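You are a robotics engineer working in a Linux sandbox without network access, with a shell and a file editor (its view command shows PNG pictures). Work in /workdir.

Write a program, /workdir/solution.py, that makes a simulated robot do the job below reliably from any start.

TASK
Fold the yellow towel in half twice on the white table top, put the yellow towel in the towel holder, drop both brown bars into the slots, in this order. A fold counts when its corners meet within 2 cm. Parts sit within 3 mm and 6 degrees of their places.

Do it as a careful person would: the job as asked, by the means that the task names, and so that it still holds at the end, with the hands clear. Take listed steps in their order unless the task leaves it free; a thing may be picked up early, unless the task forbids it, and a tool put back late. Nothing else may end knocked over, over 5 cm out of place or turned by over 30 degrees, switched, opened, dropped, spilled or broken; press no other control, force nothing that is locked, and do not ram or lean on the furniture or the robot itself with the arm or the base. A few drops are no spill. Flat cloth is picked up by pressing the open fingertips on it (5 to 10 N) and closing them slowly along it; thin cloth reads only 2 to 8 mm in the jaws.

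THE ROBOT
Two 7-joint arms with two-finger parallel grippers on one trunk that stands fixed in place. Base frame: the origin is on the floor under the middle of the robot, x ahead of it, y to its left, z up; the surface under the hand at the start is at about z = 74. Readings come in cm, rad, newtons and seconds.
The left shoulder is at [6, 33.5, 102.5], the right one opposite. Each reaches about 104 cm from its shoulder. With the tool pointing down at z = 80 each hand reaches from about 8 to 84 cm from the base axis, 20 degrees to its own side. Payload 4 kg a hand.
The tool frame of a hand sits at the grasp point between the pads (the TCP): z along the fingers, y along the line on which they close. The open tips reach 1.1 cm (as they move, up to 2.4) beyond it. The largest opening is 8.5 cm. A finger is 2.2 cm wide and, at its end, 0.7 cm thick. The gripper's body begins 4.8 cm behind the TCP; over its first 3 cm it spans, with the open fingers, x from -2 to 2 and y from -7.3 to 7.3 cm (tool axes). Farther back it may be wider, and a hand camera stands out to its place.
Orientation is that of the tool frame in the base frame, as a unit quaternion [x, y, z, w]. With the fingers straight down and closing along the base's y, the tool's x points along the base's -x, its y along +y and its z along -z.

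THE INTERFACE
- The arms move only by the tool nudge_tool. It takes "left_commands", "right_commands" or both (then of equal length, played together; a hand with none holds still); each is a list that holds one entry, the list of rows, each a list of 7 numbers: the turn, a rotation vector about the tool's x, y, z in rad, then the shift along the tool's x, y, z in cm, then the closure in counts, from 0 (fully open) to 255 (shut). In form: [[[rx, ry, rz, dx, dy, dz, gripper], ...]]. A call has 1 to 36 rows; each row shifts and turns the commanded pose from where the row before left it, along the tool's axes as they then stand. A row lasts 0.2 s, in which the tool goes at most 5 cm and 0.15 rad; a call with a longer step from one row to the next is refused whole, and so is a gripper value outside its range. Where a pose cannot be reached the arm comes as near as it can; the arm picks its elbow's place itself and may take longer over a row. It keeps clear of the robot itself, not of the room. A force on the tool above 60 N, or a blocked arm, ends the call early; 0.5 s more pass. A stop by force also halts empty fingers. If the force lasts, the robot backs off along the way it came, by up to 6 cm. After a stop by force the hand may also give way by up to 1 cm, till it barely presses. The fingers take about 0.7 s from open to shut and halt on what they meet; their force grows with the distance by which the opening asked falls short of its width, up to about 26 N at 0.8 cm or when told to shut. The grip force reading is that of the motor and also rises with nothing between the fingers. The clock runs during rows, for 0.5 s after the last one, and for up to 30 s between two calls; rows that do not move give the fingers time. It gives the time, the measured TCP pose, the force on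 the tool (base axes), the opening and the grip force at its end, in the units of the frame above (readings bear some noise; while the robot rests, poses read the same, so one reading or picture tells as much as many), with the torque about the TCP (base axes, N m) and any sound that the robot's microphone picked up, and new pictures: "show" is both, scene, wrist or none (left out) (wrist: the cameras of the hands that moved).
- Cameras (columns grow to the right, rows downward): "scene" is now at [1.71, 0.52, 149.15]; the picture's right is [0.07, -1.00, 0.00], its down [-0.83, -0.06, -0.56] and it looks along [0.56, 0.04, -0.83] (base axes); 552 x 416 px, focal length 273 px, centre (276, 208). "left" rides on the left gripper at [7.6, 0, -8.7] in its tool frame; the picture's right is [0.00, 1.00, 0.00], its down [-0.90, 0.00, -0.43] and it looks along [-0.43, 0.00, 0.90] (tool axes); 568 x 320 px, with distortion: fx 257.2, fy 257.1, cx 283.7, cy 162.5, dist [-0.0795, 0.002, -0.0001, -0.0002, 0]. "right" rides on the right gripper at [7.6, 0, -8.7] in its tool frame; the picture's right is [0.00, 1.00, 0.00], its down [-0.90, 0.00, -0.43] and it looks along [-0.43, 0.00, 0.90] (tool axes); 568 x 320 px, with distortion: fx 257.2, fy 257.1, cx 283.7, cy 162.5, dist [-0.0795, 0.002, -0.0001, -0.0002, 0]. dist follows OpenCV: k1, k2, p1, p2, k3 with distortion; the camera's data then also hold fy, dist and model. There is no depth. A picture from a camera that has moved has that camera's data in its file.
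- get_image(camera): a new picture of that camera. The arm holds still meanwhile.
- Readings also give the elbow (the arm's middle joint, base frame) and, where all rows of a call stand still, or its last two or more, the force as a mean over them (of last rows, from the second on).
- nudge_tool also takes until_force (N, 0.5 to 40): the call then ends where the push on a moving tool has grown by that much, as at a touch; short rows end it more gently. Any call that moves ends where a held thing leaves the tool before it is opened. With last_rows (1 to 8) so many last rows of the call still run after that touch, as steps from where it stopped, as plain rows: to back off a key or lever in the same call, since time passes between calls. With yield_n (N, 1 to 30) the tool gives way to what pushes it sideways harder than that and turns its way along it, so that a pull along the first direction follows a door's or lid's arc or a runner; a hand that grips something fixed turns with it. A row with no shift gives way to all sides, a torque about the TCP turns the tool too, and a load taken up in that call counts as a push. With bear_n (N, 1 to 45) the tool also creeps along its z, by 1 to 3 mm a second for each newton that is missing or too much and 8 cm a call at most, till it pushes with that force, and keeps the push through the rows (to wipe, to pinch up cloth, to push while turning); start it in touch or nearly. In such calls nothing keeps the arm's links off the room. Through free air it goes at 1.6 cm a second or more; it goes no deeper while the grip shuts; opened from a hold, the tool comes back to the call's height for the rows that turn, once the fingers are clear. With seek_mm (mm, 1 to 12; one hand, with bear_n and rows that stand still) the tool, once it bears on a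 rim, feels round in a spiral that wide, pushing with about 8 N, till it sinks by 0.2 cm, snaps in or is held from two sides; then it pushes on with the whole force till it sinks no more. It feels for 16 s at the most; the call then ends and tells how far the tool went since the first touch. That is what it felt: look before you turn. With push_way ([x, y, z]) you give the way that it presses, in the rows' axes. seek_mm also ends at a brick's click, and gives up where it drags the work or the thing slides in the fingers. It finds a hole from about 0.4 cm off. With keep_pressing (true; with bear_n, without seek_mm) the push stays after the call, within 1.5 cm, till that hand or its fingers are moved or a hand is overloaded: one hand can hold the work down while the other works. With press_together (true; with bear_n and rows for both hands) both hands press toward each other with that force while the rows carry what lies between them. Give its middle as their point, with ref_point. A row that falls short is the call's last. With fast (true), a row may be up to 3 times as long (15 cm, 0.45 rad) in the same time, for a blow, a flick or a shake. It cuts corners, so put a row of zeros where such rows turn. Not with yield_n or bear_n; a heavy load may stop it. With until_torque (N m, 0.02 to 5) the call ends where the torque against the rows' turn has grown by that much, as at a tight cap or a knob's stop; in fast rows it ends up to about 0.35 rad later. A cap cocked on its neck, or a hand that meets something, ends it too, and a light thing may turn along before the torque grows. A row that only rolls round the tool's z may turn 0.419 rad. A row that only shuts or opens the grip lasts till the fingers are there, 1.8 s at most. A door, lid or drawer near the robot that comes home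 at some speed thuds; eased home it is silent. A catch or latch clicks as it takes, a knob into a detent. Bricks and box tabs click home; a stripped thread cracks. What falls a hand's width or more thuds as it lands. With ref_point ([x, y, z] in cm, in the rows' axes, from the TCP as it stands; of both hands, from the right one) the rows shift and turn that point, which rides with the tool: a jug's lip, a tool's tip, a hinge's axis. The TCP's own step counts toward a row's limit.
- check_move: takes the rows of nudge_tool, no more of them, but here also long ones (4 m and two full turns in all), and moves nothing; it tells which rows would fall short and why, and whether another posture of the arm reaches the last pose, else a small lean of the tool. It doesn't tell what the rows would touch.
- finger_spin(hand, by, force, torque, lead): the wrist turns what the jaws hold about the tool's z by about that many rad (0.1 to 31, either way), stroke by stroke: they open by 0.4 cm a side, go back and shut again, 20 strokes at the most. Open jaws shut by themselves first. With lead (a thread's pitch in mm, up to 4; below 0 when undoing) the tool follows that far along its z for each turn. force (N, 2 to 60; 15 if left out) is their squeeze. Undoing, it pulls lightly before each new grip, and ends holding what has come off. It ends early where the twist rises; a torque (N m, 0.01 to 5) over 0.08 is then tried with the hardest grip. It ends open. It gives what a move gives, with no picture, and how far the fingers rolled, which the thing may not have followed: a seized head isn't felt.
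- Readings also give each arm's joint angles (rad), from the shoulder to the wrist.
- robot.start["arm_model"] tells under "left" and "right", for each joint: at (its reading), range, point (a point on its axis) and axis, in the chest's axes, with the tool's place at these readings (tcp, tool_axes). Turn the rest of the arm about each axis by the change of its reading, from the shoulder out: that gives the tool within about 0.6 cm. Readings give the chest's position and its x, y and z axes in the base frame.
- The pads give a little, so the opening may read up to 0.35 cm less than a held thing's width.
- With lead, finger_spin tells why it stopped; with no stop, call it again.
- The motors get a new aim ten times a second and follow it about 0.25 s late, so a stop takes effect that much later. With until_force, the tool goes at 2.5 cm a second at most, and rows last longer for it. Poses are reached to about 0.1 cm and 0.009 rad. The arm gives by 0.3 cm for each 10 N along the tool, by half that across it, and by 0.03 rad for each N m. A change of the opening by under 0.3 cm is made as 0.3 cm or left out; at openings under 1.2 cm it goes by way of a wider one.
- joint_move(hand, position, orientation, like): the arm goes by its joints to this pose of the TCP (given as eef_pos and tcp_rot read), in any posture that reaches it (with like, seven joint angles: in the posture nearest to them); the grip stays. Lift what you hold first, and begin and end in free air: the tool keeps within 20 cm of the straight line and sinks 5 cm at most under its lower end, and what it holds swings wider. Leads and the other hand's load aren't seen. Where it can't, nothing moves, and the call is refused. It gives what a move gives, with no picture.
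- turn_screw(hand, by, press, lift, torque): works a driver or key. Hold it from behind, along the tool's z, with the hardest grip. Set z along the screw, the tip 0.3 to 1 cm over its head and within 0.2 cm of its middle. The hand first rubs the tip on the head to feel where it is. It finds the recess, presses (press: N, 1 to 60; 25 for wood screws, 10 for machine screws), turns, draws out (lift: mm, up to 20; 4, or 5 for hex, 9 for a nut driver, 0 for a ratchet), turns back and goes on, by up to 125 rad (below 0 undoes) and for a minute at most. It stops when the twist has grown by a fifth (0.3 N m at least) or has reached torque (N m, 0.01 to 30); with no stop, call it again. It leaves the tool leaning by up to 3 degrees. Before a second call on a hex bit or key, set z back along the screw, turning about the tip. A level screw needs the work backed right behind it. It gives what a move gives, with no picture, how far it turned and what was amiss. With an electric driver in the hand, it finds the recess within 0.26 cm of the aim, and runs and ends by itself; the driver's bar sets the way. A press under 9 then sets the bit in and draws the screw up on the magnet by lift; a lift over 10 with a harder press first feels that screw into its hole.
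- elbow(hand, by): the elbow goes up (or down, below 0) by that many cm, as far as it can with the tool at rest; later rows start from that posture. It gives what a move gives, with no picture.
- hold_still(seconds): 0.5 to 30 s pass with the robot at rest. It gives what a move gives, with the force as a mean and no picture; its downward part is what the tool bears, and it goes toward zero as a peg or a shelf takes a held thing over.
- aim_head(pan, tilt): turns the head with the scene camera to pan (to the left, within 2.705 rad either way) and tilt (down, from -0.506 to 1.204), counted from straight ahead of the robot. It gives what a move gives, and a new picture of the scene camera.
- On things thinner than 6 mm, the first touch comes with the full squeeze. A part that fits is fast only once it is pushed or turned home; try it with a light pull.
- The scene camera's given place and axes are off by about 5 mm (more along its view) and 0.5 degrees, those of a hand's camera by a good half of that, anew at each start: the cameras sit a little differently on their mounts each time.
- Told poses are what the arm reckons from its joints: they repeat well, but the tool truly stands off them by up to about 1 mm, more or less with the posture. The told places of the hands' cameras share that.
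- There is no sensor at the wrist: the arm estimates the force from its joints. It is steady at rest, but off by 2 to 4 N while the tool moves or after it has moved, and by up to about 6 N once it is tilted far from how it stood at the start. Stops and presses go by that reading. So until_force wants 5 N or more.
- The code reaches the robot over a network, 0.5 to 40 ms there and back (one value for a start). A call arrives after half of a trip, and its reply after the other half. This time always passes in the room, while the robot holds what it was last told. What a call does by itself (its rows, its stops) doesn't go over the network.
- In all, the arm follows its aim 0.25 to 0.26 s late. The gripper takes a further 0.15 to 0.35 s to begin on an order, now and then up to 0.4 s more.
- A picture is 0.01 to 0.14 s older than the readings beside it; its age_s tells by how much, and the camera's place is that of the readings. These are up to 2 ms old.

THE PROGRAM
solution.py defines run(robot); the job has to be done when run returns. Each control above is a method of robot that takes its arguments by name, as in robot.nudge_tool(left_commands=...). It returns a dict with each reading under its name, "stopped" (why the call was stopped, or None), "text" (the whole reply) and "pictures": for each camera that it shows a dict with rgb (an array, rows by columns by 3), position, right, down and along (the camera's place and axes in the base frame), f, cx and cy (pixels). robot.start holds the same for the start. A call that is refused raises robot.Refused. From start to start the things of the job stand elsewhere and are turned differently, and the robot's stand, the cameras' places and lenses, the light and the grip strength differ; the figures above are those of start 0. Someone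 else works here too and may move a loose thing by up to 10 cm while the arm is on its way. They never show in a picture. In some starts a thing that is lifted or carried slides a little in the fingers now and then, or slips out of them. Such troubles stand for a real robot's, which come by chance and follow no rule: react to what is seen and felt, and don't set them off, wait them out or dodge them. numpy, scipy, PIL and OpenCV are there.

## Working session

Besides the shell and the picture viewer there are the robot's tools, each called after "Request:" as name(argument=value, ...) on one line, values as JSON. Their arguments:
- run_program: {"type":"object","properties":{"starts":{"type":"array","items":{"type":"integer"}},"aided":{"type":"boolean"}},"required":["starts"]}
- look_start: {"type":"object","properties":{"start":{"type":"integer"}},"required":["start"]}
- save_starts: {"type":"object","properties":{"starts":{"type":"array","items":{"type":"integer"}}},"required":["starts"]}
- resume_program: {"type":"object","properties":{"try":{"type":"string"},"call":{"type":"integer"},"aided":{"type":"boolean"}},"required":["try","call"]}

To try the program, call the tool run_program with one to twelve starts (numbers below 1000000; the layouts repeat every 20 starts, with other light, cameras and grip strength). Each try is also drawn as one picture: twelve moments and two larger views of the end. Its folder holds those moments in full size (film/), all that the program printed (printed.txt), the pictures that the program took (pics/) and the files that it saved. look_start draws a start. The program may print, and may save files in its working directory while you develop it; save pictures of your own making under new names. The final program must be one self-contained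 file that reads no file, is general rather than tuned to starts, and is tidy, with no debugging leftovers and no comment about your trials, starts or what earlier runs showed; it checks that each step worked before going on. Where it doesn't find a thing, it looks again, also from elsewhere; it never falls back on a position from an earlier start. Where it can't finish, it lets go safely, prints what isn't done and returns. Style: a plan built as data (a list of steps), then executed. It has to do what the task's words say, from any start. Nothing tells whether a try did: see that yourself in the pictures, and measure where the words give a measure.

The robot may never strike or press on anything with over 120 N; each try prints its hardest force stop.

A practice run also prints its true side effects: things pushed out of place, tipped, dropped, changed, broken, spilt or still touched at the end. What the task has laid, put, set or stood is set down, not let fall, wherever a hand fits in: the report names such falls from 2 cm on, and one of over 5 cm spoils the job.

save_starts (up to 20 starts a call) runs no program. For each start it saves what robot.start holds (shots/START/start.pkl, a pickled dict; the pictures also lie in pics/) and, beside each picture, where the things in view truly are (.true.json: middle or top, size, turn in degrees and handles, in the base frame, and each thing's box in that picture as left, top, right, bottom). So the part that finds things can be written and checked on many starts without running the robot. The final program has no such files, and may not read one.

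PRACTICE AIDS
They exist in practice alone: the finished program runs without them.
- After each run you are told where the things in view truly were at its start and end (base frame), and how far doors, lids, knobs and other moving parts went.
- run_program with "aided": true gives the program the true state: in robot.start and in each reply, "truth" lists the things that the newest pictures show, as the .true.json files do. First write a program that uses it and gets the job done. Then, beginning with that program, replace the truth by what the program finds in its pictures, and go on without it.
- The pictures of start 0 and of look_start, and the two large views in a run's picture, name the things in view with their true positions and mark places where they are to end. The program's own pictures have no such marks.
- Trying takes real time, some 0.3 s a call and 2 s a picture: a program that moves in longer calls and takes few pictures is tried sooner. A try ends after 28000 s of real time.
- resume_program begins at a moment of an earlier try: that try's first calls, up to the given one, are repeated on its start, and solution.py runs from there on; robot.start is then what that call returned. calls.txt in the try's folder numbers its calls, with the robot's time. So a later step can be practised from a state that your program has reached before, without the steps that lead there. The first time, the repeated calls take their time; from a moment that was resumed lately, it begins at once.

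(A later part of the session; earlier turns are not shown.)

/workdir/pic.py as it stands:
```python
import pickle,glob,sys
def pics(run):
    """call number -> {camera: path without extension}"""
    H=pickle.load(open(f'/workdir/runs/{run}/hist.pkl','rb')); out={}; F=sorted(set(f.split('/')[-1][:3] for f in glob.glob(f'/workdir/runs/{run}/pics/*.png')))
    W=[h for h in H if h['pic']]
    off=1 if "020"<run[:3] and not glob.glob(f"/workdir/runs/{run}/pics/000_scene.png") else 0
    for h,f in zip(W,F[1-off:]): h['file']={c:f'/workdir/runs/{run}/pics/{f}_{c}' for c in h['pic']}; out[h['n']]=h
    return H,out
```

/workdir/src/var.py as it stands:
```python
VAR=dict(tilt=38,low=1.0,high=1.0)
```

```bash
cd /workdir && sed -n 290,510p src/e_job.py; cat src/f_plan.py src/z_dbg.py src/x5.py src/lays.py
```

```text
            break
    job.towel = job.holder.middle
    lay_down(rig, grip, line, lay, job.near_holder(0, 0.3, HOLDER_FLOOR), way(job.holder.angle - QUARTER))


# ---------------------------------------------------------------- the bars

BAR_OPENING = 4.2
BAR_GRIP_HEIGHT = 0.4       # of the fingertips over the bar's underside
TABLE_CLEARANCE = 3.2       # of a carried bar's underside
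SLOT_CLEARANCE = SLOT_TOP - SLOT_BOTTOM + 1.6
SIDES = (1, -1)
LEFT_REACH = 62             # from the shoulder, with the hand upright
HANDOVER_YAW = {"left": np.pi, "right": 0.0}
HANDOVER_BACK = 3.5


def bar_pose(hand, bar, rise, gap, back=0.0, aside=0.0):
    """The hand across a bar, `rise` over the height of the grip and `back` from its middle toward the camera."""
    tip = bar.middle + turn(Z * bar.angle) @ [-back, aside, BAR_GRIP_HEIGHT + rise]
    return {hand: tip_pose(hand, tip, bar.angle, gap, level=True)}


def slot_place(job, side):
    return Place(job.near_holder(side * SLOT_OFFSET, 0, SLOT_BOTTOM), job.holder.angle + QUARTER)


def bar_ends(bar):
    along = way(bar.angle) * np.cos(bar.slope) + Z * np.sin(bar.slope)
    return bar.middle + np.outer([1, -1], along) * BAR_LENGTH / 2


def in_slot(job, bar, side):
    slot = slot_place(job, side)
    errors = (bar_ends(bar) - slot.middle) @ turn(Z * slot.angle)
    return (abs(errors[:, 1:]) < [0.6, 1.1]).all() and abs(errors[:, 0].mean()) < 1.2


def locate_bar(job, hand, bar):
    """Measures the bar that lies about here; returns its place and whether it lies on its side."""
    rig = job.rig
    lowest = np.radians(15 if hand == "left" else -172)
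    bar = bar._replace(angle=lowest + (bar.angle - lowest) % np.pi)
    rig.seat(hand, at(bar.middle - way(bar.angle) * 6.5, TABLE + 19), bar.angle)
    for _ in range(4):
        views = []
        for aside in (np.copysign(5, (SHOULDER[hand] - bar.middle) @ way(bar.angle + QUARTER)), 0):
            rig.move(bar_pose(hand, bar, 11, OPEN, back=6.5, aside=aside))
            views.append(rig.look(hand))
        was, (bar, rolled) = bar, measure_bar(views[1], views[0], bar.middle)
        require(abs(bar.middle[2] - TABLE - 4) < 6, "what was seen is no bar")
        if np.linalg.norm(was.middle - bar.middle) < 1.5 and way(was.angle) @ way(bar.angle) > 0.995:
            return (Place(at(bar.middle, TABLE), bar.angle) if lies_flat(bar) else bar), rolled
    raise Trouble("the bar does not lie still")


def bars_seated(job, count):
    """Looks which slots hold a bar, and notes any bar that lies on the holder outside them."""
    guesses = spot_bars(look_at_holder(job), at(job.holder.middle, SLOT_BOTTOM), 12)
    bars = [locate_bar(job, "left", guess)[0] for guess in guesses]
    job.filled = {side for side in SIDES for bar in bars if in_slot(job, bar, side)}
    job.astray = [bar for bar in bars if not any(in_slot(job, bar, side) for side in SIDES)]
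    return len(job.filled) >= count


def nearer_hand(bar):
    return "left" if apart(bar.middle, SHOULDER["left"]) < LEFT_REACH or bar.middle[1] > 0 else "right"


def find_loose_bar(job):
    """The hand for the next bar, the bar's place, and whether it lies on its side."""
    def guesses():
        while job.astray:
            yield job.astray.pop()
        for view in job.scene_views():
            seated = [view.on_plane(view.pixels(slot_place(job, side).middle), TABLE) for side in job.filled]
            for bar in sorted(spot_bars(view, job.bench - Y * 15, 42), key=lambda bar: -bar.middle[1]):
                if all(apart(bar.middle, other) > 5 for other in seated):
                    yield bar

    for guess in guesses():
        hand = nearer_hand(guess)
        if hand == "left":
            job.park_right()
        try:
            bar, rolled = locate_bar(job, hand, guess)
        except (Trouble, job.rig.robot.Refused):
            continue
        if not any(in_slot(job, bar, side) for side in SIDES):
            return hand, bar, rolled
    raise Trouble("no loose bar was found")


def require_bar(rig, hand):
    require(abs(rig.gap(hand) - BAR_WIDTH) < 0.5, "the bar is not in the fingers")


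def settle(rig, goal):
    """Goes to a pose and takes out what error is left."""
    rig.move(goal, 2.0)
    rig.move(goal)


def close_on_bar(rig, hand):
    rig.fingers([hand], [3.0, 2.2, 0, 0])
    require_bar(rig, hand)


def take_bar(job, hand, bar, height, back=0.0):
    """Grips a bar and lifts its underside to a height; returns how far back of its middle it is held."""
    rig = job.rig
    settle(rig, bar_pose(hand, bar, 3, BAR_OPENING, back))
    rig.move(bar_pose(hand, bar, 0, BAR_OPENING, back), 0.5, until_force=10)
    require(rig.tip(hand)[2] < bar.middle[2] + BAR_HEIGHT - 0.7, "the fingers met something")
    close_on_bar(rig, hand)
    held = (bar.middle - rig.tip(hand)) @ way(bar.angle)
    rig.shift([hand], Z * (height - bar.middle[2]), 0)
    require_bar(rig, hand)
    return held


def set_bar_down(job, hand, goal, back):
    rig = job.rig
    rig.move(bar_pose(hand, goal, TABLE_CLEARANCE, 0, back), 2.0)
    require_bar(rig, hand)
    rig.move(bar_pose(hand, goal, 0.05, 0, back), 0.4, until_force=7)
    rig.fingers([hand], [2.6, BAR_OPENING])
    rig.shift([hand], Z * 14, BAR_OPENING, 2.5)
    job.park_right()
    return goal


def lies_flat(bar):
    return (bar_ends(bar)[:, 2] < TABLE + 1.1).all()


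def bring_to_bench(job, hand, bar):
    """Sets a bar down where the left hand reaches it; returns that place."""
    goal = Place(job.bench, np.copysign(QUARTER, SHOULDER[hand][1]))
    droop = abs(np.sin(bar.slope)) * BAR_LENGTH / 2
    height = TABLE + TABLE_CLEARANCE if lies_flat(bar) else max(bar.middle[2], SLOT_TOP) + droop + 1.5
    held = take_bar(job, hand, bar, height)
    job.rig.move(bar_pose(hand, goal, height - TABLE, 0, held), 2.0)
    return set_bar_down(job, hand, goal, held)


def roll_upright(job, giver, bar):
    """Passes a bar that lies on its side to the other hand, the two at a right angle, and sets it on the bench."""
    rig, taker = job.rig, "left" if giver == "right" else "right"
    places = {hand: Place(job.bench, yaw) for hand, yaw in HANDOVER_YAW.items()}
    axis = job.bench + Z * (TABLE_CLEARANCE + BAR_HEIGHT / 2)

    def leaning(hand, away, gap):
        point, axes, _ = bar_pose(hand, places[hand], TABLE_CLEARANCE + away, gap, HANDOVER_BACK)[hand]
        roll = turn(-X * np.copysign(QUARTER / 2, SHOULDER[hand][1]))
        return {hand: Pose(axis + roll @ (point - axis), roll @ axes, gap)}

    take_bar(job, giver, bar, TABLE + TABLE_CLEARANCE, HANDOVER_BACK)
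    rig.move(bar_pose(giver, places[giver], TABLE_CLEARANCE, 0, HANDOVER_BACK), 2.0)
    rig.move(leaning(giver, 0, 0), 2.0)
    rig.seat(taker, at(job.bench + Y * np.copysign(28, SHOULDER[taker][1]), TABLE + 24), HANDOVER_YAW[taker])
    require_bar(rig, giver)
    rig.move(leaning(taker, 9, BAR_OPENING))
    rig.move(leaning(taker, 0, BAR_OPENING), 1.0, until_force=10)
    close_on_bar(rig, taker)
    rig.fingers([giver], [2.6, BAR_OPENING])
    rig.move(leaning(giver, 24, BAR_OPENING), 2.5)
    return set_bar_down(job, taker, places[taker], HANDOVER_BACK)


def line_up(job, side, held):
    """Holds the bar over its slots, following the holder if that has been moved."""
    rig = job.rig
    for _ in range(5):
        settle(rig, bar_pose("left", slot_place(job, side), SLOT_CLEARANCE, 0, back=held))
        require_bar(rig, "left")
        place, _ = fit_holder([rig.look("left")], job.holder)
        if place is None:
            rig.move(bar_pose("left", slot_place(job, 0), 13, 0, back=7), 2.0)
            place = measure_holder(rig.look("left"), job.holder)
            require(place, "the holder is not where it was seen")
        was, job.holder = job.holder, place
        if apart(was.middle, place.middle) < 0.5:
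            return
    raise Trouble("the holder does not stand still")


def slot_bar(job):
    rig, side = job.rig, max(set(SIDES) - job.filled)
    hand, bar, rolled = find_loose_bar(job)
    for _ in range(3):
        if hand == "left" and lies_flat(bar) and not rolled:
            break
        guess = (roll_upright if rolled and lies_flat(bar) else bring_to_bench)(job, hand, bar)
        hand, (bar, rolled) = "left", locate_bar(job, "left", guess)
    require(lies_flat(bar) and not rolled, "the bar does not lie upright on the table")
    held = take_bar(job, "left", bar, SLOT_BOTTOM + SLOT_CLEARANCE)
    line_up(job, side, held)
    settle(rig, bar_pose("left", slot_place(job, side), SLOT_CLEARANCE - 0.8, 0, back=held))
    rig.move(bar_pose("left", slot_place(job, side), 0, 0, back=held), 0.25, until_force=5)
    require_bar(rig, "left")
    if rig.tip("left")[2] > SLOT_BOTTOM + BAR_GRIP_HEIGHT + 0.7:
        rig.fingers(["left"], [0] * 3, bear_n=8, seek_mm=4)
    rig.fingers(["left"], [2.6, BAR_OPENING])
    rig.shift(["left"], Z * 10, BAR_OPENING)


def hands_clear(job):
    return all(job.rig.tip(hand)[2] > TABLE + 24 for hand in HANDS)


def clear_hands(job):
    job.park_right()
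    job.park_left()


# ---------------------------------------------------------------- the plan

# A step's action is repeated till its check passes, `tries` times at the most.
Step = namedtuple("Step", "name action check tries")

PLAN = [
    Step("find the holder", survey, surveyed, 4),
    Step("fold the towel in half", fold_once, partial(folded, folds=1), 3),
    Step("fold the towel in half again", fold_twice, partial(folded, folds=2), 3),
    Step("put the towel in the holder", stow_towel, stowed, 3),
    Step("set one bar into its slots", slot_bar, partial(bars_seated, count=1), 15),
    Step("set the other bar into its slots", slot_bar, partial(bars_seated, count=2), 15),
    Step("take the hands away", clear_hands, hands_clear, 2),
]


def guarded(job, name, action):
    """Runs an action; if it gets into trouble, says so and frees the hands."""
    troubles = (Trouble, job.rig.robot.Refused)
    try:
        return action(job)
    except troubles as trouble:
        print(f"{name}: {trouble}")
    with suppress(*troubles):
        job.let_go()
    return None


def attempt(job, step):
    for _ in range(step.tries):
        guarded(job, step.name, step.action)
        if guarded(job, step.name, step.check):
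            return True
    return False


def run(robot):
    job = Job(robot)
    for index, step in enumerate(PLAN):
        if not attempt(job, step):
            guarded(job, "take the hands away", clear_hands)
            print("Not done:", "; ".join(later.name for later in PLAN[index:-1]))
            return
    print("Done.")

# ---- debug wrapper
import pickle, sys, traceback
LOG=open('log.txt','w'); HIST=[]; TR={}; NP=[0]; TAG=['']
def log(*a): _print(*a,file=LOG,flush=True)
def f2(v,n=2): return str(np.round(np.array(v,float),n).tolist()).replace(' ','')
class Spy:
    def __init__(s,r): s.r=r; s.start=r.start; s.Refused=r.Refused; s.n=0; s.note(r.start)
    def note(s,r):
        if r.get('pictures') and r.get('truth'):
            seen={}
            for t in r['truth']:
                if 'centre' in t: seen.setdefault(t['name'],{})[tuple(t['centre'])]=t
            TR.update({k:list(v.values()) for k,v in seen.items()})
    def __getattr__(s,name):
        def call(**k):
            r=getattr(s.r,name)(**k); s.n+=1; s.note(r)
            HIST.append(dict(n=s.n,tag=TAG[0],name=name,kw={a:b for a,b in k.items()},r={a:b for a,b in r.items() if a!='pictures'},pic={c:{a:b for a,b in p.items() if a!='rgb'} for c,p in (r.get('pictures') or {}).items()}))
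            if r.get('stopped'): log('   #%d STOP'%s.n,r['stopped'][:110])
            for l in r.get('text','').split('\n'):
                if 'out of reach' in l: log('   #%d'%s.n,l[:150])
            return r
        return call
def wrap(name,after):
    f=globals()[name]
    def g(*a,**k):
        r=f(*a,**k)
        try: after(r,*a,**k)
        except Exception as e: log('   dbg error',name,repr(e))
        return r
    globals()[name]=g
def spread():
    c=np.array(TR['yellow towel'][0]['own_corners']); return c,np.linalg.norm(c[:,None]-c[None],axis=2)
def _towel(r,job,*a):
    c,d=spread(); o=np.array(TR['yellow towel'][0]['corners'])
    log(' #%d towel'%SPY.n,'sides',f2(side_lengths(r),1),'mid-err',f2((r.mean(0)-o.mean(0))[:2],1),'own',f2(c[[3,2,1]]-c[0],1),'F1 %.1f %.1f M %.1f'%(d[0,3],d[1,2],d.max()),'top',TR['yellow towel'][0]['top_z'])
def _holder(r,job,*a):
    t=TR['towel holder'][0]; r=job.holder
    log(' #%d holder'%SPY.n,f2((r.middle-t['centre'])[:2]),'%.2f'%np.degrees(r.angle),t['yaw'],f2(t['centre'][:2],1))
def _bar(r,job,hand,g):
    b,rolled=r; t=min(TR['holder bar'],key=lambda t:apart(t['centre'],b.middle))
    log(' #%d bar'%SPY.n,hand,f2(np.array(t['centre'])-at(job.holder.middle,0),1),'err',f2(b.middle+Z-t['centre']),'%.1f'%((np.degrees(b.angle)-t['yaw']+90)%180-90),'slope %.0f'%np.degrees(b.slope),'tilt',t['tilt'],'ROLLED'*int(rolled))
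def _cloth(r,rig,*a):
    rig.robot.get_image(camera='right'); log('   #%d gaps'%SPY.n,rig.gap('left'),rig.gap('right'),rig.state['left_grasp_force'],rig.state['right_grasp_force'])
def _stowed(r,job):
    c,d=spread(); log(' #%d stowed'%SPY.n,r,'M %.1f'%d.max(),'mid',f2((np.array(TR['yellow towel'][0]['centre'])-TR['towel holder'][0]['centre'])[:2],1),'top',TR['yellow towel'][0]['top_z'])
def _hang(r,rig,*a):
    rig.robot.get_image(camera='right'); c,d=spread(); log('   #%d hang'%SPY.n,f2(c[[3,2,1]]-c[0],1),'gaps',rig.gap('left'),rig.gap('right'),rig.state['left_grasp_force'],rig.state['right_grasp_force'])
wrap('lift',_hang)
wrap('measure_towel',_towel); wrap('look_at_holder',_holder); wrap('line_up',_holder); wrap('locate_bar',_bar); wrap('finish_pinch',_cloth); wrap('stowed',_stowed)
PLAN=[s._replace(check=stowed) if s.name.startswith('put') else s for s in PLAN]
_run=run; _attempt=attempt
def attempt(job,step):
    TAG[0]=step.name; log('#%d t=%.0f'%(SPY.n,job.rig.state['t']),step.name); ok=_attempt(job,step)
    if step.action is survey and ok: m=job.rig.mounts['left']; log('  mount',f2(np.degrees(m[:3])),f2(m[3:])); _holder(0,job)
    pickle.dump(HIST,open('hist.pkl','wb')); return ok
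_print=print
def print(*a): log('  PRINT',*a); _print(*a)
def run(robot):
    global SPY
    SPY=Spy(robot)
    try: _run(SPY)
    except Exception: log(traceback.format_exc()); raise
    finally:
        pickle.dump(HIST,open('hist.pkl','wb'))
        away(robot)
def away(robot):
    try:
        r=Rig(robot); r.state=robot.hold_still(seconds=0.5); r.seat('right',np.array([30,-65.,100]),-QUARTER); r.seat('right',np.array([3,-78.,92]),-QUARTER)
        robot.get_image(camera='right'); robot.aim_head(pan=2.0,tilt=-0.4)
    except Exception as e: log('end',e)
_run2=run
def run(robot):
    global SPINE_INSET,SPINE_REACH,HOLDER_LAY
    k=layout(robot); SPINE_INSET,cells=[(3.9,2),(5.8,3),(7.6,4)][k%3]; SPINE_REACH=min(8.5,SPINE_INSET+1.0)
    HOLDER_LAY=HOLDER_LAY._replace(hang=15-1.875*cells,release=max(3.8,SPINE_INSET),drag=1.0+0.8*(cells-2)); log('VAR',k,SPINE_INSET)
    _run2(robot)
LAYS={0: [74.6, 19.3, 45.4, -22.1, 58.5, -27.9], 1: [56.6, 17.5, 30.0, -25.7, 51.8, -33.0], 2: [54.6, 19.3, 25.4, -22.1, 54.0, -26.9], 3: [71.4, 27.3, 50.2, -18.8, 55.6, -23.9], 4: [59.7, 14.3, 30.3, -27.1, 41.3, -28.9], 5: [64.7, 24.3, 35.3, -17.1, 42.3, -20.3], 6: [64.6, 19.3, 35.4, -22.1, 43.8, -25.8], 7: [68.9, 9.9, 38.4, -30.7, 57.7, -40.4], 8: [59.6, 14.3, 30.4, -27.1, 45.9, -32.8], 9: [57.6, 16.0, 28.4, -25.6, 38.5, -34.3], 10: [62.6, 11.5, 36.0, -31.7, 46.4, -37.8], 11: [69.6, 19.3, 40.4, -22.1, 62.4, -27.2], 12: [69.7, 24.3, 40.3, -17.1, 62.2, -23.7], 13: [71.3, 14.7, 39.0, -24.5, 43.9, -32.1], 14: [72.2, 17.6, 37.9, -19.8, 47.3, -28.1], 15: [68.4, 27.3, 39.2, -14.1, 49.8, -19.5], 16: [58.2, 20.9, 28.8, -20.4, 53.2, -25.1], 17: [61.2, 22.3, 41.8, -24.5, 52.3, -28.3], 18: [54.9, 24.1, 21.5, -14.0, 48.7, -23.0], 19: [64.4, 14.3, 38.6, -29.4, 63.5, -36.1]}
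def layout(robot):
    T=robot.start['truth']; t=[t for t in T if t['name']=='yellow towel'][0]; k=np.r_[t['own_corners'][0][:2],t['own_corners'][2][:2]]; B=[t['centre'] for t in T if t['name']=='holder bar' and 'centre' in t]
    return min(LAYS,key=lambda s:np.linalg.norm(k-LAYS[s][:4])+0.3*min([apart(b,LAYS[s][4:]) for b in B] or [0]))
```

```bash
cd /workdir && for s in 20 22 24 30; do echo "== $s"; cut -c1-170 runs/029_start$s/log.txt | head -60; done; cat t17.py; cat off.py; cat show.py
```

```text
== 20
VAR 0 3.9
#0 t=0 find the holder
 #6 holder [-0.2,0.08] -0.19 -90.0 [59.0,35.5]
  mount [0.18,-0.08,-0.26] [-0.21,0.17,0.04]
 #18 holder [0.04,0.14] 0.12 -90.0 [59.0,35.5]
#18 t=24 fold the towel in half
 #24 towel sides [28.4,41.7,29.9,41.4] mid-err [-0.0,0.1] own [[0.1,-41.7,0.0],[-29.2,-41.4,0.0],[-29.2,0.0,0.0]] F1 41.7 41.4 M 51.0 top 75.0
   #32 gaps 0.44 0.29 6.0 5.4
   #34 hang [[-0.3,-0.8,0.1],[-29.7,-0.6,0.4],[-29.9,-0.4,0.3]] gaps 0.29 0.29 3.0 5.7
 #44 towel sides [20.3,29.6,20.5,29.7] mid-err [0.1,0.0] own [[0.6,0.0,-0.1],[0.7,-29.5,-0.1],[0.2,-29.9,0.1]] F1 0.6 0.7 M 29.9 top 75.2
#44 t=87 fold the towel in half again
 #48 towel sides [20.2,29.5,20.4,29.7] mid-err [0.0,0.0] own [[0.6,0.0,-0.1],[0.7,-29.5,-0.1],[0.2,-29.9,0.1]] F1 0.6 0.7 M 29.9 top 75.2
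   #56 gaps 0.4 0.44 21.3 22.3
   #58 hang [[0.5,-0.4,0.0],[0.5,-1.4,-0.1],[0.1,-1.6,0.0]] gaps 0.4 0.44 21.1 21.8
 #68 towel sides [20.5,14.9,21.5,15.0] mid-err [0.0,-0.1] own [[0.4,-0.2,-0.3],[0.6,-0.3,-0.6],[0.2,-0.8,-0.7]] F1 0.5 0.6 M 1.1 top 75.9
#68 t=128 put the towel in the holder
 #72 towel sides [20.6,14.9,21.5,15.1] mid-err [0.0,-0.1] own [[0.4,-0.2,-0.3],[0.6,-0.3,-0.6],[0.2,-0.8,-0.7]] F1 0.5 0.6 M 1.1 top 75.9
   #80 gaps 0.84 1.12 20.8 21.4
   #82 hang [[0.6,-0.7,-0.3],[0.7,-0.8,-1.4],[0.4,-1.0,-1.6]] gaps 0.36 1.08 21.1 21.9
   #84 left hand out of reach, approached as far as the arm can: row 1
 #97 holder [0.06,0.16] 0.13 -90.0 [59.0,35.5]
 #97 stowed True M 3.5 mid [0.5,2.5] top 77.3
#97 t=187 set one bar into its slots
 #106 bar right [-0.6,-63.6,75.0] err [0.43,-0.23,0.0] 0.0 slope 0 tilt 0 
 #125 bar left [-1.6,-30.1,75.0] err [-0.0,0.12,0.0] 0.0 slope 0 tilt 0 
 #137 holder [0.05,0.15] 0.10 -90.0 [59.0,35.5]
 #146 holder [0.05,0.18] 0.13 -90.0 [59.0,35.5]
 #153 bar left [6.0,-0.2,79.0] err [0.03,0.25,0.14] -0.1 slope 0 tilt 0 
#153 t=261 set the other bar into its slots
 #162 bar right [1.3,-73.4,75.0] err [0.46,-0.27,0.0] -0.2 slope 0 tilt 0 
 #181 bar left [-1.6,-30.1,75.0] err [0.07,0.09,0.0] -0.2 slope 0 tilt 0 
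 #193 holder [0.05,0.13] 0.11 -90.0 [59.0,35.5]
 #202 holder [0.05,0.15] 0.07 -90.0 [59.0,35.5]
 #209 bar left [5.9,-0.2,79.0] err [0.03,0.19,0.15] -0.0 slope 0 tilt 0 
 #216 bar left [-6.1,-0.2,79.0] err [0.05,0.14,0.06] -0.0 slope 0 tilt 0 
#216 t=344 take the hands away
  PRINT Done.
== 22
VAR 2 7.6
#0 t=0 find the holder
 #6 holder [-0.08,0.13] -0.02 -90.0 [39.0,35.5]
  mount [-0.04,0.14,0.13] [0.06,0.04,-0.19]
 #18 holder [-0.09,0.13] -0.05 -90.0 [39.0,35.5]
#18 t=26 fold the towel in half
 #28 towel sides [28.5,41.8,30.4,41.5] mid-err [-0.3,0.0] own [[0.1,-41.7,0.0],[-29.2,-41.4,0.0],[-29.2,0.0,0.0]] F1 41.7 41.4 M 51.0 top 75.0
   #36 gaps 0.45 0.35 3.3 2.4
   #38 hang [[-0.3,-1.5,0.0],[-29.7,-1.1,0.5],[-29.9,-0.9,0.4]] gaps 0.26 0.26 19.9 19.7
 #48 towel sides [20.1,29.7,20.8,29.7] mid-err [-0.2,0.0] own [[0.2,-0.1,-0.2],[0.5,-29.6,-0.2],[-0.1,-30.0,0.0]] F1 0.3 0.7 M 30.0 top 75.1
#48 t=95 fold the towel in half again
 #52 towel sides [20.0,29.7,20.8,29.7] mid-err [-0.2,0.1] own [[0.2,-0.1,-0.2],[0.5,-29.6,-0.2],[-0.1,-30.0,0.0]] F1 0.3 0.7 M 30.0 top 75.1
   #60 gaps 0.38 0.45 2.6 19.8
   #62 hang [[-0.2,-0.5,0.1],[0.0,-1.9,-0.1],[-0.1,-2.1,0.0]] gaps 0.26 0.45 20.2 19.5
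 #72 towel sides [20.6,14.9,21.2,15.0] mid-err [-0.2,-0.2] own [[0.1,-0.3,-0.2],[0.5,-0.3,-0.4],[0.0,-1.1,-0.5]] F1 0.4 0.9 M 1.2 top 75.7
#72 t=140 put the towel in the holder
 #76 towel sides [20.6,14.8,21.2,15.1] mid-err [-0.2,-0.2] own [[0.1,-0.3,-0.2],[0.5,-0.3,-0.4],[0.0,-1.1,-0.5]] F1 0.4 0.9 M 1.2 top 75.7
   #84 gaps 1.09 0.8 19.5 17.3
   #86 hang [[0.3,-1.1,0.0],[0.4,-1.6,0.0],[0.5,-2.1,-0.2]] gaps 0.99 0.7 18.4 16.9
   #88 left hand out of reach, approached as far as the arm can: row 1
 #99 holder [-0.12,0.17] -0.08 -90.0 [39.0,35.5]
 #99 stowed True M 0.8 mid [-0.5,2.6] top 78.0
#99 t=194 set one bar into its slots
 #108 bar right [15.1,-62.6,75.0] err [-0.13,-0.16,0.0] -0.2 slope 0 tilt 0 
 #127 bar left [7.0,-30.8,75.0] err [-0.08,0.18,0.0] -0.1 slope 0 tilt 0 
  PRINT set one bar into its slots: the holder is not where it was seen
   #140 STOP stopped in row 16 (left hand): the force on the tool changed by as much as was asked; the commanded pose now l
 #147 holder [-0.1,0.17] -0.09 -90.0 [39.0,35.5]
 #160 bar left [-0.0,-7.1,77.5] err [0.0,0.03,0.06] -0.5 slope -5 tilt 7 
 #168 bar left [-0.0,-7.1,77.5] err [0.01,-0.01,0.07] -0.5 slope -5 tilt 7 
 #187 bar left [7.0,-30.6,75.0] err [-0.04,0.14,0.0] 0.3 slope 0 tilt 0 
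  PRINT set one bar into its slots: the bar is not in the fingers
 #197 holder [-0.08,0.14] -0.07 -90.0 [39.0,35.5]
 #207 bar left [15.0,-29.8,75.0] err [-0.03,0.18,0.0] -0.5 slope 0 tilt 0 
  PRINT set one bar into its slots: the holder is not where it was seen
   #220 STOP stopped in row 16 (left hand): the force on the tool changed by as much as was asked; the commanded pose now l
 #227 holder [-0.1,0.15] -0.05 -90.0 [39.0,35.5]
 #240 bar left [-0.0,-7.1,77.5] err [-0.03,0.09,0.01] -0.5 slope -5 tilt 7 
 #248 bar left [-0.0,-7.1,77.5] err [-0.04,0.07,0.05] -0.5 slope -5 tilt 7 
   #256 STOP stopped in row 8 (left hand): the force on the tool changed by as much as was asked; the commanded pose now li
 #267 bar left [7.1,-30.5,75.0] err [-0.04,0.13,0.0] -0.2 slope 0 tilt 0 
  PRINT set one bar into its slots: the holder is not where it was seen
   #280 STOP stopped in row 15 (left hand): the force on the tool changed by as much as was asked; the commanded pose now l
 #287 holder [-0.11,0.15] -0.06 -90.0 [39.0,35.5]
 #300 bar left [-0.1,-7.1,77.5] err [0.02,0.07,0.06] -0.5 slope -5 tilt 7 
 #308 bar left [-0.1,-7.1,77.5] err [0.02,0.09,0.02] -0.5 slope -4 tilt 7 
 #327 bar left [7.0,-30.7,75.0] err [-0.04,0.17,0.0] 0.0 slope 0 tilt 0 
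 #339 holder [-0.11,0.21] -0.05 -90.0 [39.0,35.5]
 #348 holder [-0.08,0.18] -0.10 -90.0 [38.9,35.5]
 #355 bar left [6.1,-0.1,79.0] err [-0.05,0.13,-0.04] -0.0 slope 1 tilt 0 
#355 t=517 set the other bar into its slots
   #360 left hand out of reach, approached as far as the arm can: row 1 (row 1: the arm would meet the other arm; short by 1.8 cm and 0.0 rad)
   #365 right hand out of reach, approached as far as the arm can: row 2 (row 2: the arm would meet the other arm; short by 1.3 cm and 0.0 rad)
 #367 bar right [-1.3,-74.2,75.0] err [-0.12,-0.15,0.0] -0.5 slope 0 tilt 0 
   #368 right hand out of reach, approached as far as the arm can: row 1 (row 1: the arm would meet the other arm; short by 2.0 cm and 0.0 rad)
  PRINT set the other bar into its slots: a hand fell short of its pose
 #373 holder [-0.09,0.19] 0.01 -90.0 [38.9,35.5]
 #380 bar left [6.1,-0.1,79.0] err [-0.09,0.15,0.02] 0.0 slope 1 tilt 0 
   #386 left hand out of reach, approached as far as the arm can: row 1 (row 1: the arm would meet the other arm; short by 1.8 cm and 0.0 rad)
 #393 bar right [-1.3,-74.2,75.0] err [-0.12,-0.17,0.0] -0.5 slope 0 tilt 0 
== 24
VAR 4 5.8
#0 t=0 find the holder
 #6 holder [-0.42,-0.1] 0.33 -90.0 [44.0,30.5]
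  mount [-0.15,-0.19,0.36] [-0.07,0.22,-0.31]
 #18 holder [0.03,0.06] -0.11 -90.0 [44.0,30.5]
#18 t=24 fold the towel in half
 #24 towel sides [28.4,41.6,30.2,41.6] mid-err [-0.0,-0.0] own [[0.1,-41.7,0.0],[-29.2,-41.4,0.0],[-29.2,0.0,0.0]] F1 41.7 41.4 M 51.0 top 75.0
   #32 gaps 0.27 0.27 9.3 5.2
   #34 hang [[-0.7,-1.0,0.0],[-30.2,-1.1,0.7],[-29.8,-0.9,0.5]] gaps 0.27 0.27 8.5 4.8
 #44 towel sides [20.5,29.7,20.7,29.4] mid-err [-0.0,-0.2] own [[0.4,-0.6,-0.2],[1.1,-30.2,-0.2],[0.0,-30.0,-0.2]] F1 0.7 1.1 M 30.2 top 75.5
#44 t=88 fold the towel in half again
 #48 towel sides [20.4,29.7,20.7,29.5] mid-err [-0.0,-0.2] own [[0.4,-0.6,-0.2],[1.1,-30.2,-0.2],[0.0,-30.0,-0.2]] F1 0.7 1.1 M 30.2 top 75.5
   #56 gaps 0.27 0.24 9.0 11.9
   #58 hang [[15.9,8.5,-4.1],[8.1,-6.9,-4.1],[0.1,-2.4,0.0]] gaps 0.27 0.24 8.4 12.1
 #68 towel sides [30.5,14.1,19.3,22.0] mid-err [0.8,0.7] own [[21.4,1.3,-0.2],[9.9,-3.8,-0.2],[0.4,-0.1,-0.2]] F1 21.4 10.2 M 21.4 top 77.8
 #72 towel sides [30.1,14.5,19.5,21.1] mid-err [0.7,0.5] own [[21.4,1.3,-0.2],[9.9,-3.8,-0.2],[0.4,-0.1,-0.2]] F1 21.4 10.2 M 21.4 top 77.8
  PRINT fold the towel in half again: the towel does not lie folded once
 #76 towel sides [30.1,14.3,19.4,21.3] mid-err [0.8,0.6] own [[21.4,1.3,-0.2],[9.9,-3.8,-0.2],[0.4,-0.1,-0.2]] F1 21.4 10.2 M 21.4 top 77.8
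 #80 towel sides [30.3,14.5,19.4,21.4] mid-err [0.7,0.6] own [[21.4,1.3,-0.2],[9.9,-3.8,-0.2],[0.4,-0.1,-0.2]] F1 21.4 10.2 M 21.4 top 77.8
  PRINT fold the towel in half again: the towel does not lie folded once
 #84 towel sides [30.3,14.3,19.3,21.5] mid-err [0.8,0.6] own [[21.4,1.3,-0.2],[9.9,-3.8,-0.2],[0.4,-0.1,-0.2]] F1 21.4 10.2 M 21.4 top 77.8
  PRINT Not done: fold the towel in half again; put the towel in the holder; set one bar into its slots; set the other bar into its slots
== 30
VAR 10 5.8
#0 t=0 find the holder
 #6 holder [0.39,0.23] -0.08 -90.0 [49.0,25.5]
  mount [-0.01,-0.01,-0.16] [0.12,-0.0,-0.54]
 #18 holder [0.0,0.04] 0.01 -90.0 [49.0,25.5]
#18 t=30 fold the towel in half
 #24 towel sides [28.4,41.7,30.1,41.5] mid-err [-0.0,-0.0] own [[2.7,-41.6,0.0],[-26.6,-43.2,0.0],[-29.2,-1.9,0.0]] F1 41.7 41.4 M 50.9 top 75.0
   #32 gaps 0.28 0.28 11.1 12.9
   #34 hang [[-0.2,-0.2,0.0],[-29.6,-1.4,0.3],[-29.8,-1.1,0.2]] gaps 0.24 0.28 11.0 13.0
 #44 towel sides [19.8,29.7,20.7,29.6] mid-err [-0.1,-0.0] own [[0.3,0.0,-0.1],[0.7,-29.5,-0.1],[0.2,-30.0,0.1]] F1 0.3 0.7 M 30.0 top 75.2
#44 t=95 fold the towel in half again
 #48 towel sides [20.0,29.7,20.7,29.6] mid-err [-0.1,-0.1] own [[0.3,0.0,-0.1],[0.7,-29.5,-0.1],[0.2,-30.0,0.1]] F1 0.3 0.7 M 30.0 top 75.2
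   #56 gaps 0.28 0.24 7.3 11.6
   #58 hang [[15.7,5.6,-4.5],[7.6,-6.7,-4.5],[0.3,-3.2,-0.2]] gaps 0.28 0.24 6.1 11.4
 #68 towel sides [30.1,14.9,19.2,18.5] mid-err [0.4,0.2] own [[15.5,0.7,-2.4],[7.7,-1.9,-2.4],[1.1,-1.3,-2.4]] F1 15.7 6.6 M 15.7 top 77.7
 #72 towel sides [30.6,15.1,19.2,18.8] mid-err [0.4,0.2] own [[15.5,0.7,-2.4],[7.7,-1.9,-2.4],[1.1,-1.3,-2.4]] F1 15.7 6.6 M 15.7 top 77.7
  PRINT fold the towel in half again: the towel does not lie folded once
 #76 towel sides [30.2,15.1,19.3,18.7] mid-err [0.4,0.3] own [[15.5,0.7,-2.4],[7.7,-1.9,-2.4],[1.1,-1.3,-2.4]] F1 15.7 6.6 M 15.7 top 77.7
 #80 towel sides [30.4,15.1,19.4,18.8] mid-err [0.3,0.2] own [[15.5,0.7,-2.4],[7.7,-1.9,-2.4],[1.1,-1.3,-2.4]] F1 15.7 6.6 M 15.7 top 77.7
  PRINT fold the towel in half again: the towel does not lie folded once
 #84 towel sides [30.4,15.1,19.2,18.8] mid-err [0.4,0.3] own [[15.5,0.7,-2.4],[7.7,-1.9,-2.4],[1.1,-1.3,-2.4]] F1 15.7 6.6 M 15.7 top 77.7
  PRINT Not done: fold the towel in half again; put the towel in the holder; set one bar into its slots; set the other bar into its slots
import sys,pickle,glob,numpy as np
from t14 import tw,tip
def M(e): return np.linalg.norm(e[:,None]-e[None],axis=2).max()
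def f(v): return '['+' '.join('%.1f'%x for x in v)+']'
for run in sys.argv[1:]:
  for d in sorted(glob.glob(f'runs/{run}_start*'),key=lambda d:int(d.split('start')[1])):
    H=pickle.load(open(d+'/hist.pkl','rb')); print(d[5:],open(d+'/log.txt').readline().strip())
    for i,h in enumerate(H):
        k=h['kw']
        if not(k.get('bear_n') and 'left_commands' in k and 'right_commands' in k): continue
        g=[r[6] for r in k['left_commands'][0]]
        if not(g[-1]>250 and g[0]<250): continue
        c=[tw(x['r']) for x in H[:i] if x['pic'] and tw(x['r']) is not None][-1]
        E=[tw(x['r']) for x in H[i:] if x['pic'] and tw(x['r']) is not None]
        R0,R=H[i-1]['r'],H[i+1]['r']; p,_=tip(R0,'right'); q,_=tip(R0,'left'); u=(q-p)*[1,1,0]; u/=np.linalg.norm(u); n=np.cross([0,0,1],u)
        laid=([e for e in E[1:] if e[:,2].max()<76.5]+[E[0]])[0]; gg='g%.2f/%.2f'%(R['left_finger_gap'],R['right_finger_gap'])
        take=abs((c-p)@n)-abs((E[0]-p)@n)
        if 'again' in h['tag']:
            s='F2 lat R %5.2f/%5.2f L %5.2f in %.1f/%.1f'%((p-(c[0]+c[1])/2)@n,(p-(c[2]+c[3])/2)@n,(q-(c[0]+c[1])/2)@n,(p-(c[0]+c[1])/2)@u,(p-(c[2]+c[3])/2)@u)
            out='y '+f((laid[[3,2,1]]-laid[0])[:,1])+' x '+f((laid[[3,2,1]]-laid[0])[:,0])+' M %.1f'%M(laid)
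        elif 'fold' in h['tag']:
            s='F1 lat R %5.2f L %5.2f in %.1f %.1f'%((p-(c[1]+c[2])/2)@n,(q-(c[0]+c[3])/2)@n,(p-(c[1]+c[2])/2)@u,-(q-(c[0]+c[3])/2)@u)
            out='far '+f((laid[3]-laid[0])[:2])+' near '+f((laid[2]-laid[1])[:2])+' skew %.1f'%(laid[1,0]-laid[0,0])
        else:
            s='T  in %s len %s'%(f((p-c)@u),f(abs((c-p)@n)-R0['right_finger_gap']/2)); out='y '+f((laid[[3,2,1]]-laid[0])[:,1])+' x '+f((laid[[3,2,1]]-laid[0])[:,0])+' M %.1f'%M(laid)
        print('   ',s,gg,'take',f(take),out)
import sys,numpy as np,cv2,json,importlib.util
from pic import pics
from camlib import load
def mod(p='/workdir/final.py'):
    s=importlib.util.spec_from_file_location('fin',p); m=importlib.util.module_from_spec(s); s.loader.exec_module(m); return m
def truth(h,name): return [t for t in h['r'].get('truth',[]) if t['name']==name and 'centre' in t]
def run(r):
    a,b=r.split('_'); return pics(f'{a}_start{b}')
# show.py cols scale run:call ...   (picture at or just before that call)
import sys,cv2,numpy as np
from pic import pics
cols=int(sys.argv[1]); sc=float(sys.argv[2]); ims=[]
for a in sys.argv[3:]:
    run,n,*crop=a.split(':'); r,s=run.split('_'); H,P=pics(f'{r}_start{s}'); k=max(x for x in P if x<=int(n)); f=list(P[k]['file'].values())[0]
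    im=cv2.imread(f+'.png')
    if crop: x0,y0,x1,y1=map(int,crop[0].split(',')); im=im[y0:y1,x0:x1]
    im=cv2.resize(im,None,fx=sc,fy=sc,interpolation=cv2.INTER_CUBIC if sc>1 else cv2.INTER_AREA); cv2.putText(im,f'{run}:{k}',(3,14),0,0.5,(0,0,255),1); ims.append(im)
h=max(i.shape[0] for i in ims); w=max(i.shape[1] for i in ims); M=np.zeros((-(-len(ims)//cols)*h,cols*w,3),np.uint8)
for k,i in enumerate(ims): M[k//cols*h:k//cols*h+i.shape[0],k%cols*w:k%cols*w+i.shape[1]]=i
cv2.imwrite('/workdir/v/a.png',M)
```

```bash
cd /workdir && ls runs | tr '\n' ' ' | fold -w 200; echo; for f in lib0 lib1 lib2 lib3 lib4 lib5 lib6 exp f1; do echo "== $f $(stat -c %y $f.py | cut -c12-16): $(grep -o '^def [a-z_0-9]*' $f.py | cut -c5- | tr '\n' ' ')"; done; cat var.sh src/x4b.py mkres2.py build.sh last.sh
```

```text
002_start0 003_start0 004_start11 004_start12 004_start5 004_start6 005_start11 005_start12 005_start5 005_start6 006_start0 006_start10 007_start5 008_start11 008_start4 008_start5 008_start6 009_sta
rt0 009_start1 009_start10 009_start12 009_start14 009_start19 009_start2 009_start3 009_start4 009_start5 009_start6 009_start7 010_start11 010_start12 010_start14 010_start15 010_start5 010_start6 0
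11_start0 011_start1 011_start10 011_start11 011_start12 011_start14 011_start15 011_start19 011_start3 011_start5 011_start6 011_start7 012_start0 012_start1 012_start10 012_start11 012_start12 012_s
tart14 012_start15 012_start19 012_start3 012_start5 012_start6 012_start7 013_start0 013_start1 013_start10 013_start11 013_start12 013_start14 013_start15 013_start19 013_start3 013_start5 013_start
6 013_start7 014_start0 014_start10 014_start13 014_start14 014_start16 014_start17 014_start18 014_start19 014_start2 014_start3 014_start5 014_start7 015_start0 015_start10 015_start13 015_start14 0
15_start16 015_start17 015_start18 015_start19 015_start2 015_start3 015_start5 015_start7 016_start3 017_start3 018_start3 019_start3 020_start0 020_start1 020_start10 020_start12 020_start14 020_sta
rt15 020_start19 020_start2 020_start3 020_start5 020_start6 020_start7 021_start10 022_start19 023_start10 024_start19 025_start19 026_start19 027_start19 028_start19 029_start20 029_start21 029_star
t22 029_start23 029_start24 029_start25 029_start26 029_start27 029_start28 029_start29 029_start30 029_start31 
== lib0 14:55: log     tcp up towel thing hold rep pinch lean tipof  pinch 
== lib1 15:05: pair go grab jm rep carry 
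== lib2 15:25: rep rawrows pinch2 hands mid carry2 release spine 
== lib3 15:38: grip press pinch3 lift3 lay3 let_go 
== lib4 15:55: tuck vertical pinch4 lift4 swing laypath lay4 rise spread view 
== lib5 16:31: depth level pinch5 edgepose edge elbow_up lay5 
== lib6 16:32: seat grip2 lay6 
== exp 16:32: transport run job 
== f1 16:44: 
#!/bin/bash
cd /workdir; echo "VAR=dict($1)" > src/var.py; ./build.sh "src/r1.py src/var.py src/x4b.py"; python3 -c "import ast;ast.parse(open('solution.py').read())"; date +%T
def fold(job, grip, line, lay, goal, toward):
    job.towel = goal
    wide=grip._replace(spans=(grip.spans[0]+V['pull'],grip.spans[1]))
    lay_down(job.rig, wide, lift(job.rig, wide, line, lay.hang + 4.7), lay, goal, toward)
def lay_path(lay, goal, toward):
    low=V['low']; high=V['high']
    runs = np.cumsum([0, lay.lead, V['slope'] * (lay.hang - 0.8 - high), lay.drag, (high-low)*1.0+1e-3])
    heights = [lay.hang + 2.2, lay.hang - 0.8, high, high, low]
    start = goal + toward * (lay.hang - lay.length / 2 - runs[-1])
    return [(start + toward * run + Z * np.interp(run, runs, heights), run / runs[-1])
            for run in np.unique(np.r_[np.linspace(0, runs[-1], int(runs[-1] / 0.9)), runs].round(2))]
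def run(robot):
    global SECOND_GAP,SECOND_SHIFT,SECOND_GRIP,CARRY_GRIP,HEM_INSET,V,SECOND_LAY,CLOTH_PRESS
    job,name=resumed(robot)
    V=dict(gap=4.9,lat=0.15,inset=2.05,hold=0.,pull=0.,tilt=10,drag=3.5,press=7,span=8.6,T=0,low=0.75,high=0.75,slope=1.05); V.update(VAR); log('VAR',VAR)
    SECOND_GAP,SECOND_SHIFT,HEM_INSET,CLOTH_PRESS=V['gap'],V['lat'],V['inset'],V['press']
    SECOND_GRIP=SECOND_GRIP._replace(hold=V['hold'],spans=(V['span'],-V['span'])); SECOND_LAY=SECOND_LAY._replace(tilts_last=(V['tilt'],)*2,drag=V['drag'])
    try:
        TAG[0]='fold again'; fold_twice(job)
        if V['T']: TAG[0]='put'; stow_towel(job); stowed(job)
        else: measure_towel(job,2)
        if V.get('cal'):
            for g in (0.9,0.7,0.5,0.3): job.rig.fingers(HANDS,[2,2,g,g,g]); log(g,job.rig.gap('left'),job.rig.gap('right'),job.rig.state['left_grasp_force'],job.rig.state['right_grasp_force'])
    except (Trouble,robot.Refused) as e: log('trouble',e); job.let_go()
    pickle.dump(HIST,open('hist.pkl','wb')); away(robot)
# mkres2.py run_start:call ... -> header with resumed(robot) that restores the job's knowledge
import sys,pickle,re,numpy as np
S=pickle.load(open('shots/0/start.pkl','rb')); T={}
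for a in sys.argv[1:]:
    name,n=a.split(':'); r,s=name.split('_'); d=f'runs/{r}_start{s}'; H=pickle.load(open(d+'/hist.pkl','rb')); h=H[int(n)-1]; L=open(d+'/log.txt').read()
    mt=re.search(r'mount (\[.*?\]) (\[.*?\])',L); ho=re.findall(r'holder \[.*?\] (\S+) \S+ (\[.*?\])',L)[-1]
    tw=[t for x in H[:int(n)] for t in x['r'].get('truth',[]) if t['name']=='yellow towel' and 'centre' in t][-1]
    T[name]=(list(h['r']['left_eef_pos'])+[h['r']['t']],np.r_[np.radians(eval(mt[1])),eval(mt[2])].round(5).tolist(),eval(ho[1]),float(ho[0]),tw['centre'])
print('ARM=%r\nCHEST=%r\nSTATES=%r'%(S['arm_model'],S['chest position'],T))
print('''def resumed(robot):
    global SPY
    robot.start.setdefault('arm_model',ARM); robot.start.setdefault('chest position',CHEST)
    SPY=Spy(robot); job=Job(SPY)
    name=min(STATES,key=lambda k:np.linalg.norm(np.array(STATES[k][0][:3])-robot.start['left_eef_pos'])); _,m,h,a,t=STATES[name]
    job.rig.mounts['left']=np.array(m); job.holder=Place(at(h,TABLE),np.radians(a)); job.towel=at(t,TABLE)
    job.bench=at(job.holder.middle+[np.clip(50-h[0],-1.5,7),-30.5,0],TABLE); log(name); return job,name
''')
#!/bin/bash
cd /workdir; cat src/a_base.py src/b_view.py src/c_find.py src/d_rig.py src/e_job.py src/f_plan.py > final.py
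if [ "$1" = final ]; then cp final.py solution.py; else cat final.py src/z_dbg.py $1 > solution.py; fi
#!/bin/bash
# last.sh N : logs of the last N run folders
for d in $(ls -d /workdir/runs/* | tail -$1); do echo == ${d##*/}; grep -v "holder \[" $d/log.txt | cut -c1-${2:-150}; done
```

```bash
cd /workdir && python3 show.py 3 0.9 029_30:56 029_24:56 029_29:56 029_30:58 029_24:58 029_29:58 029_20:56 029_20:58 029_25:58
```

```text
(no output)
```

View /workdir/v/a.png

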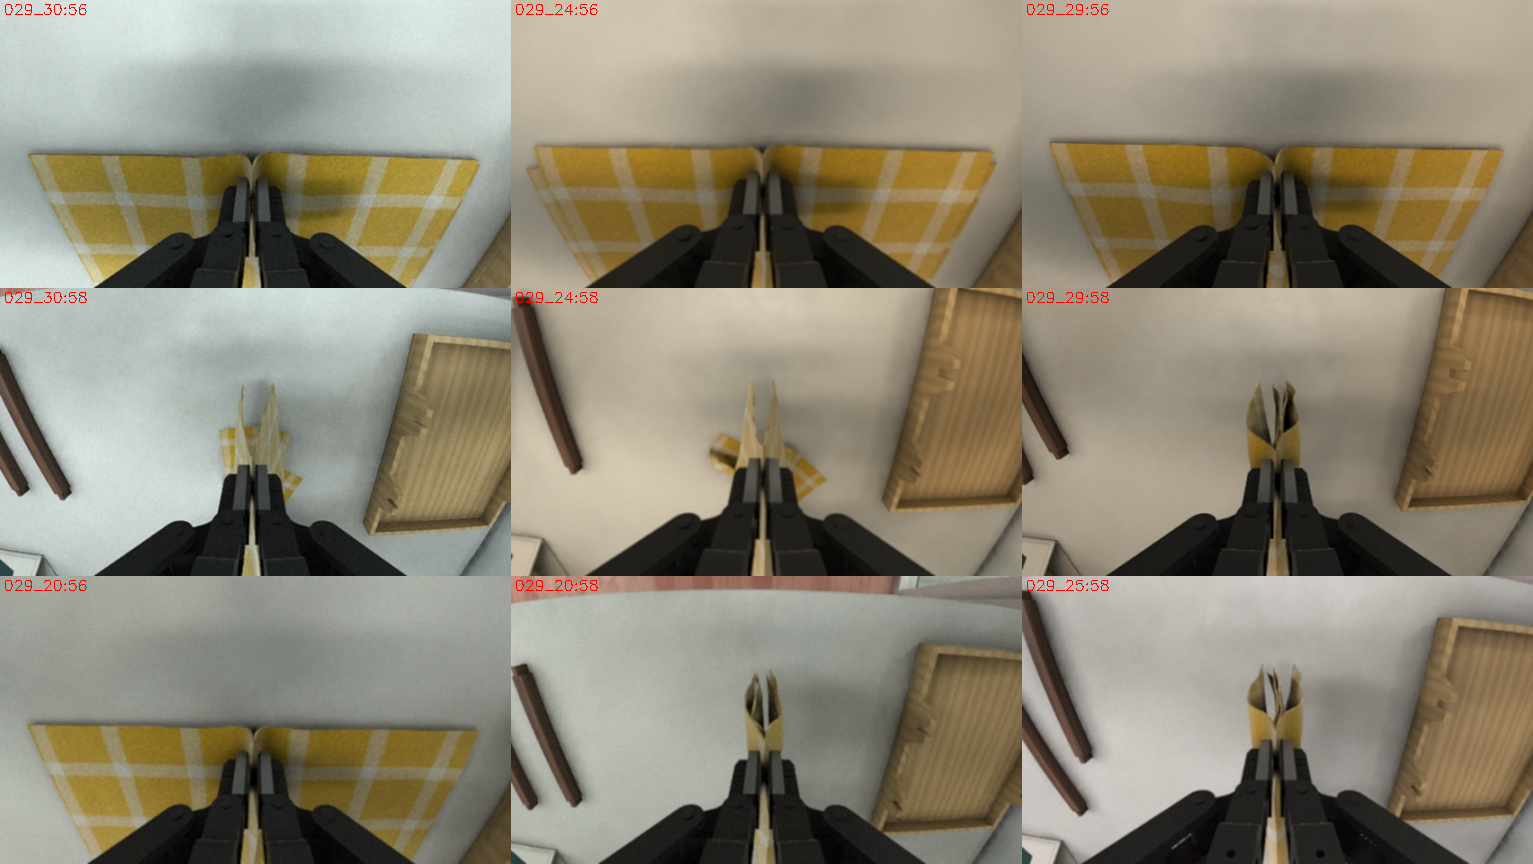

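```bash
cd /workdir && python3 t17.py 013 014 015 020 021 022 023 024 025 026 027 028 029 2>&1 | awk '/_start/{n=$1} /F2/{print n,$0}' | sed 's/_start/_/; s/  */ /g; s/F2 lat R//; s/ L [-0-9. ]* in/ in/; s/x \[[^]]*\]//' | awk '{for(i=1;i<=NF;i++) if($i ~ /^g[0-9]/){split($i,a,"/"); print a[2],$0}}' | sort -n | cut -d' ' -f2-
```

```text
(no output)
```

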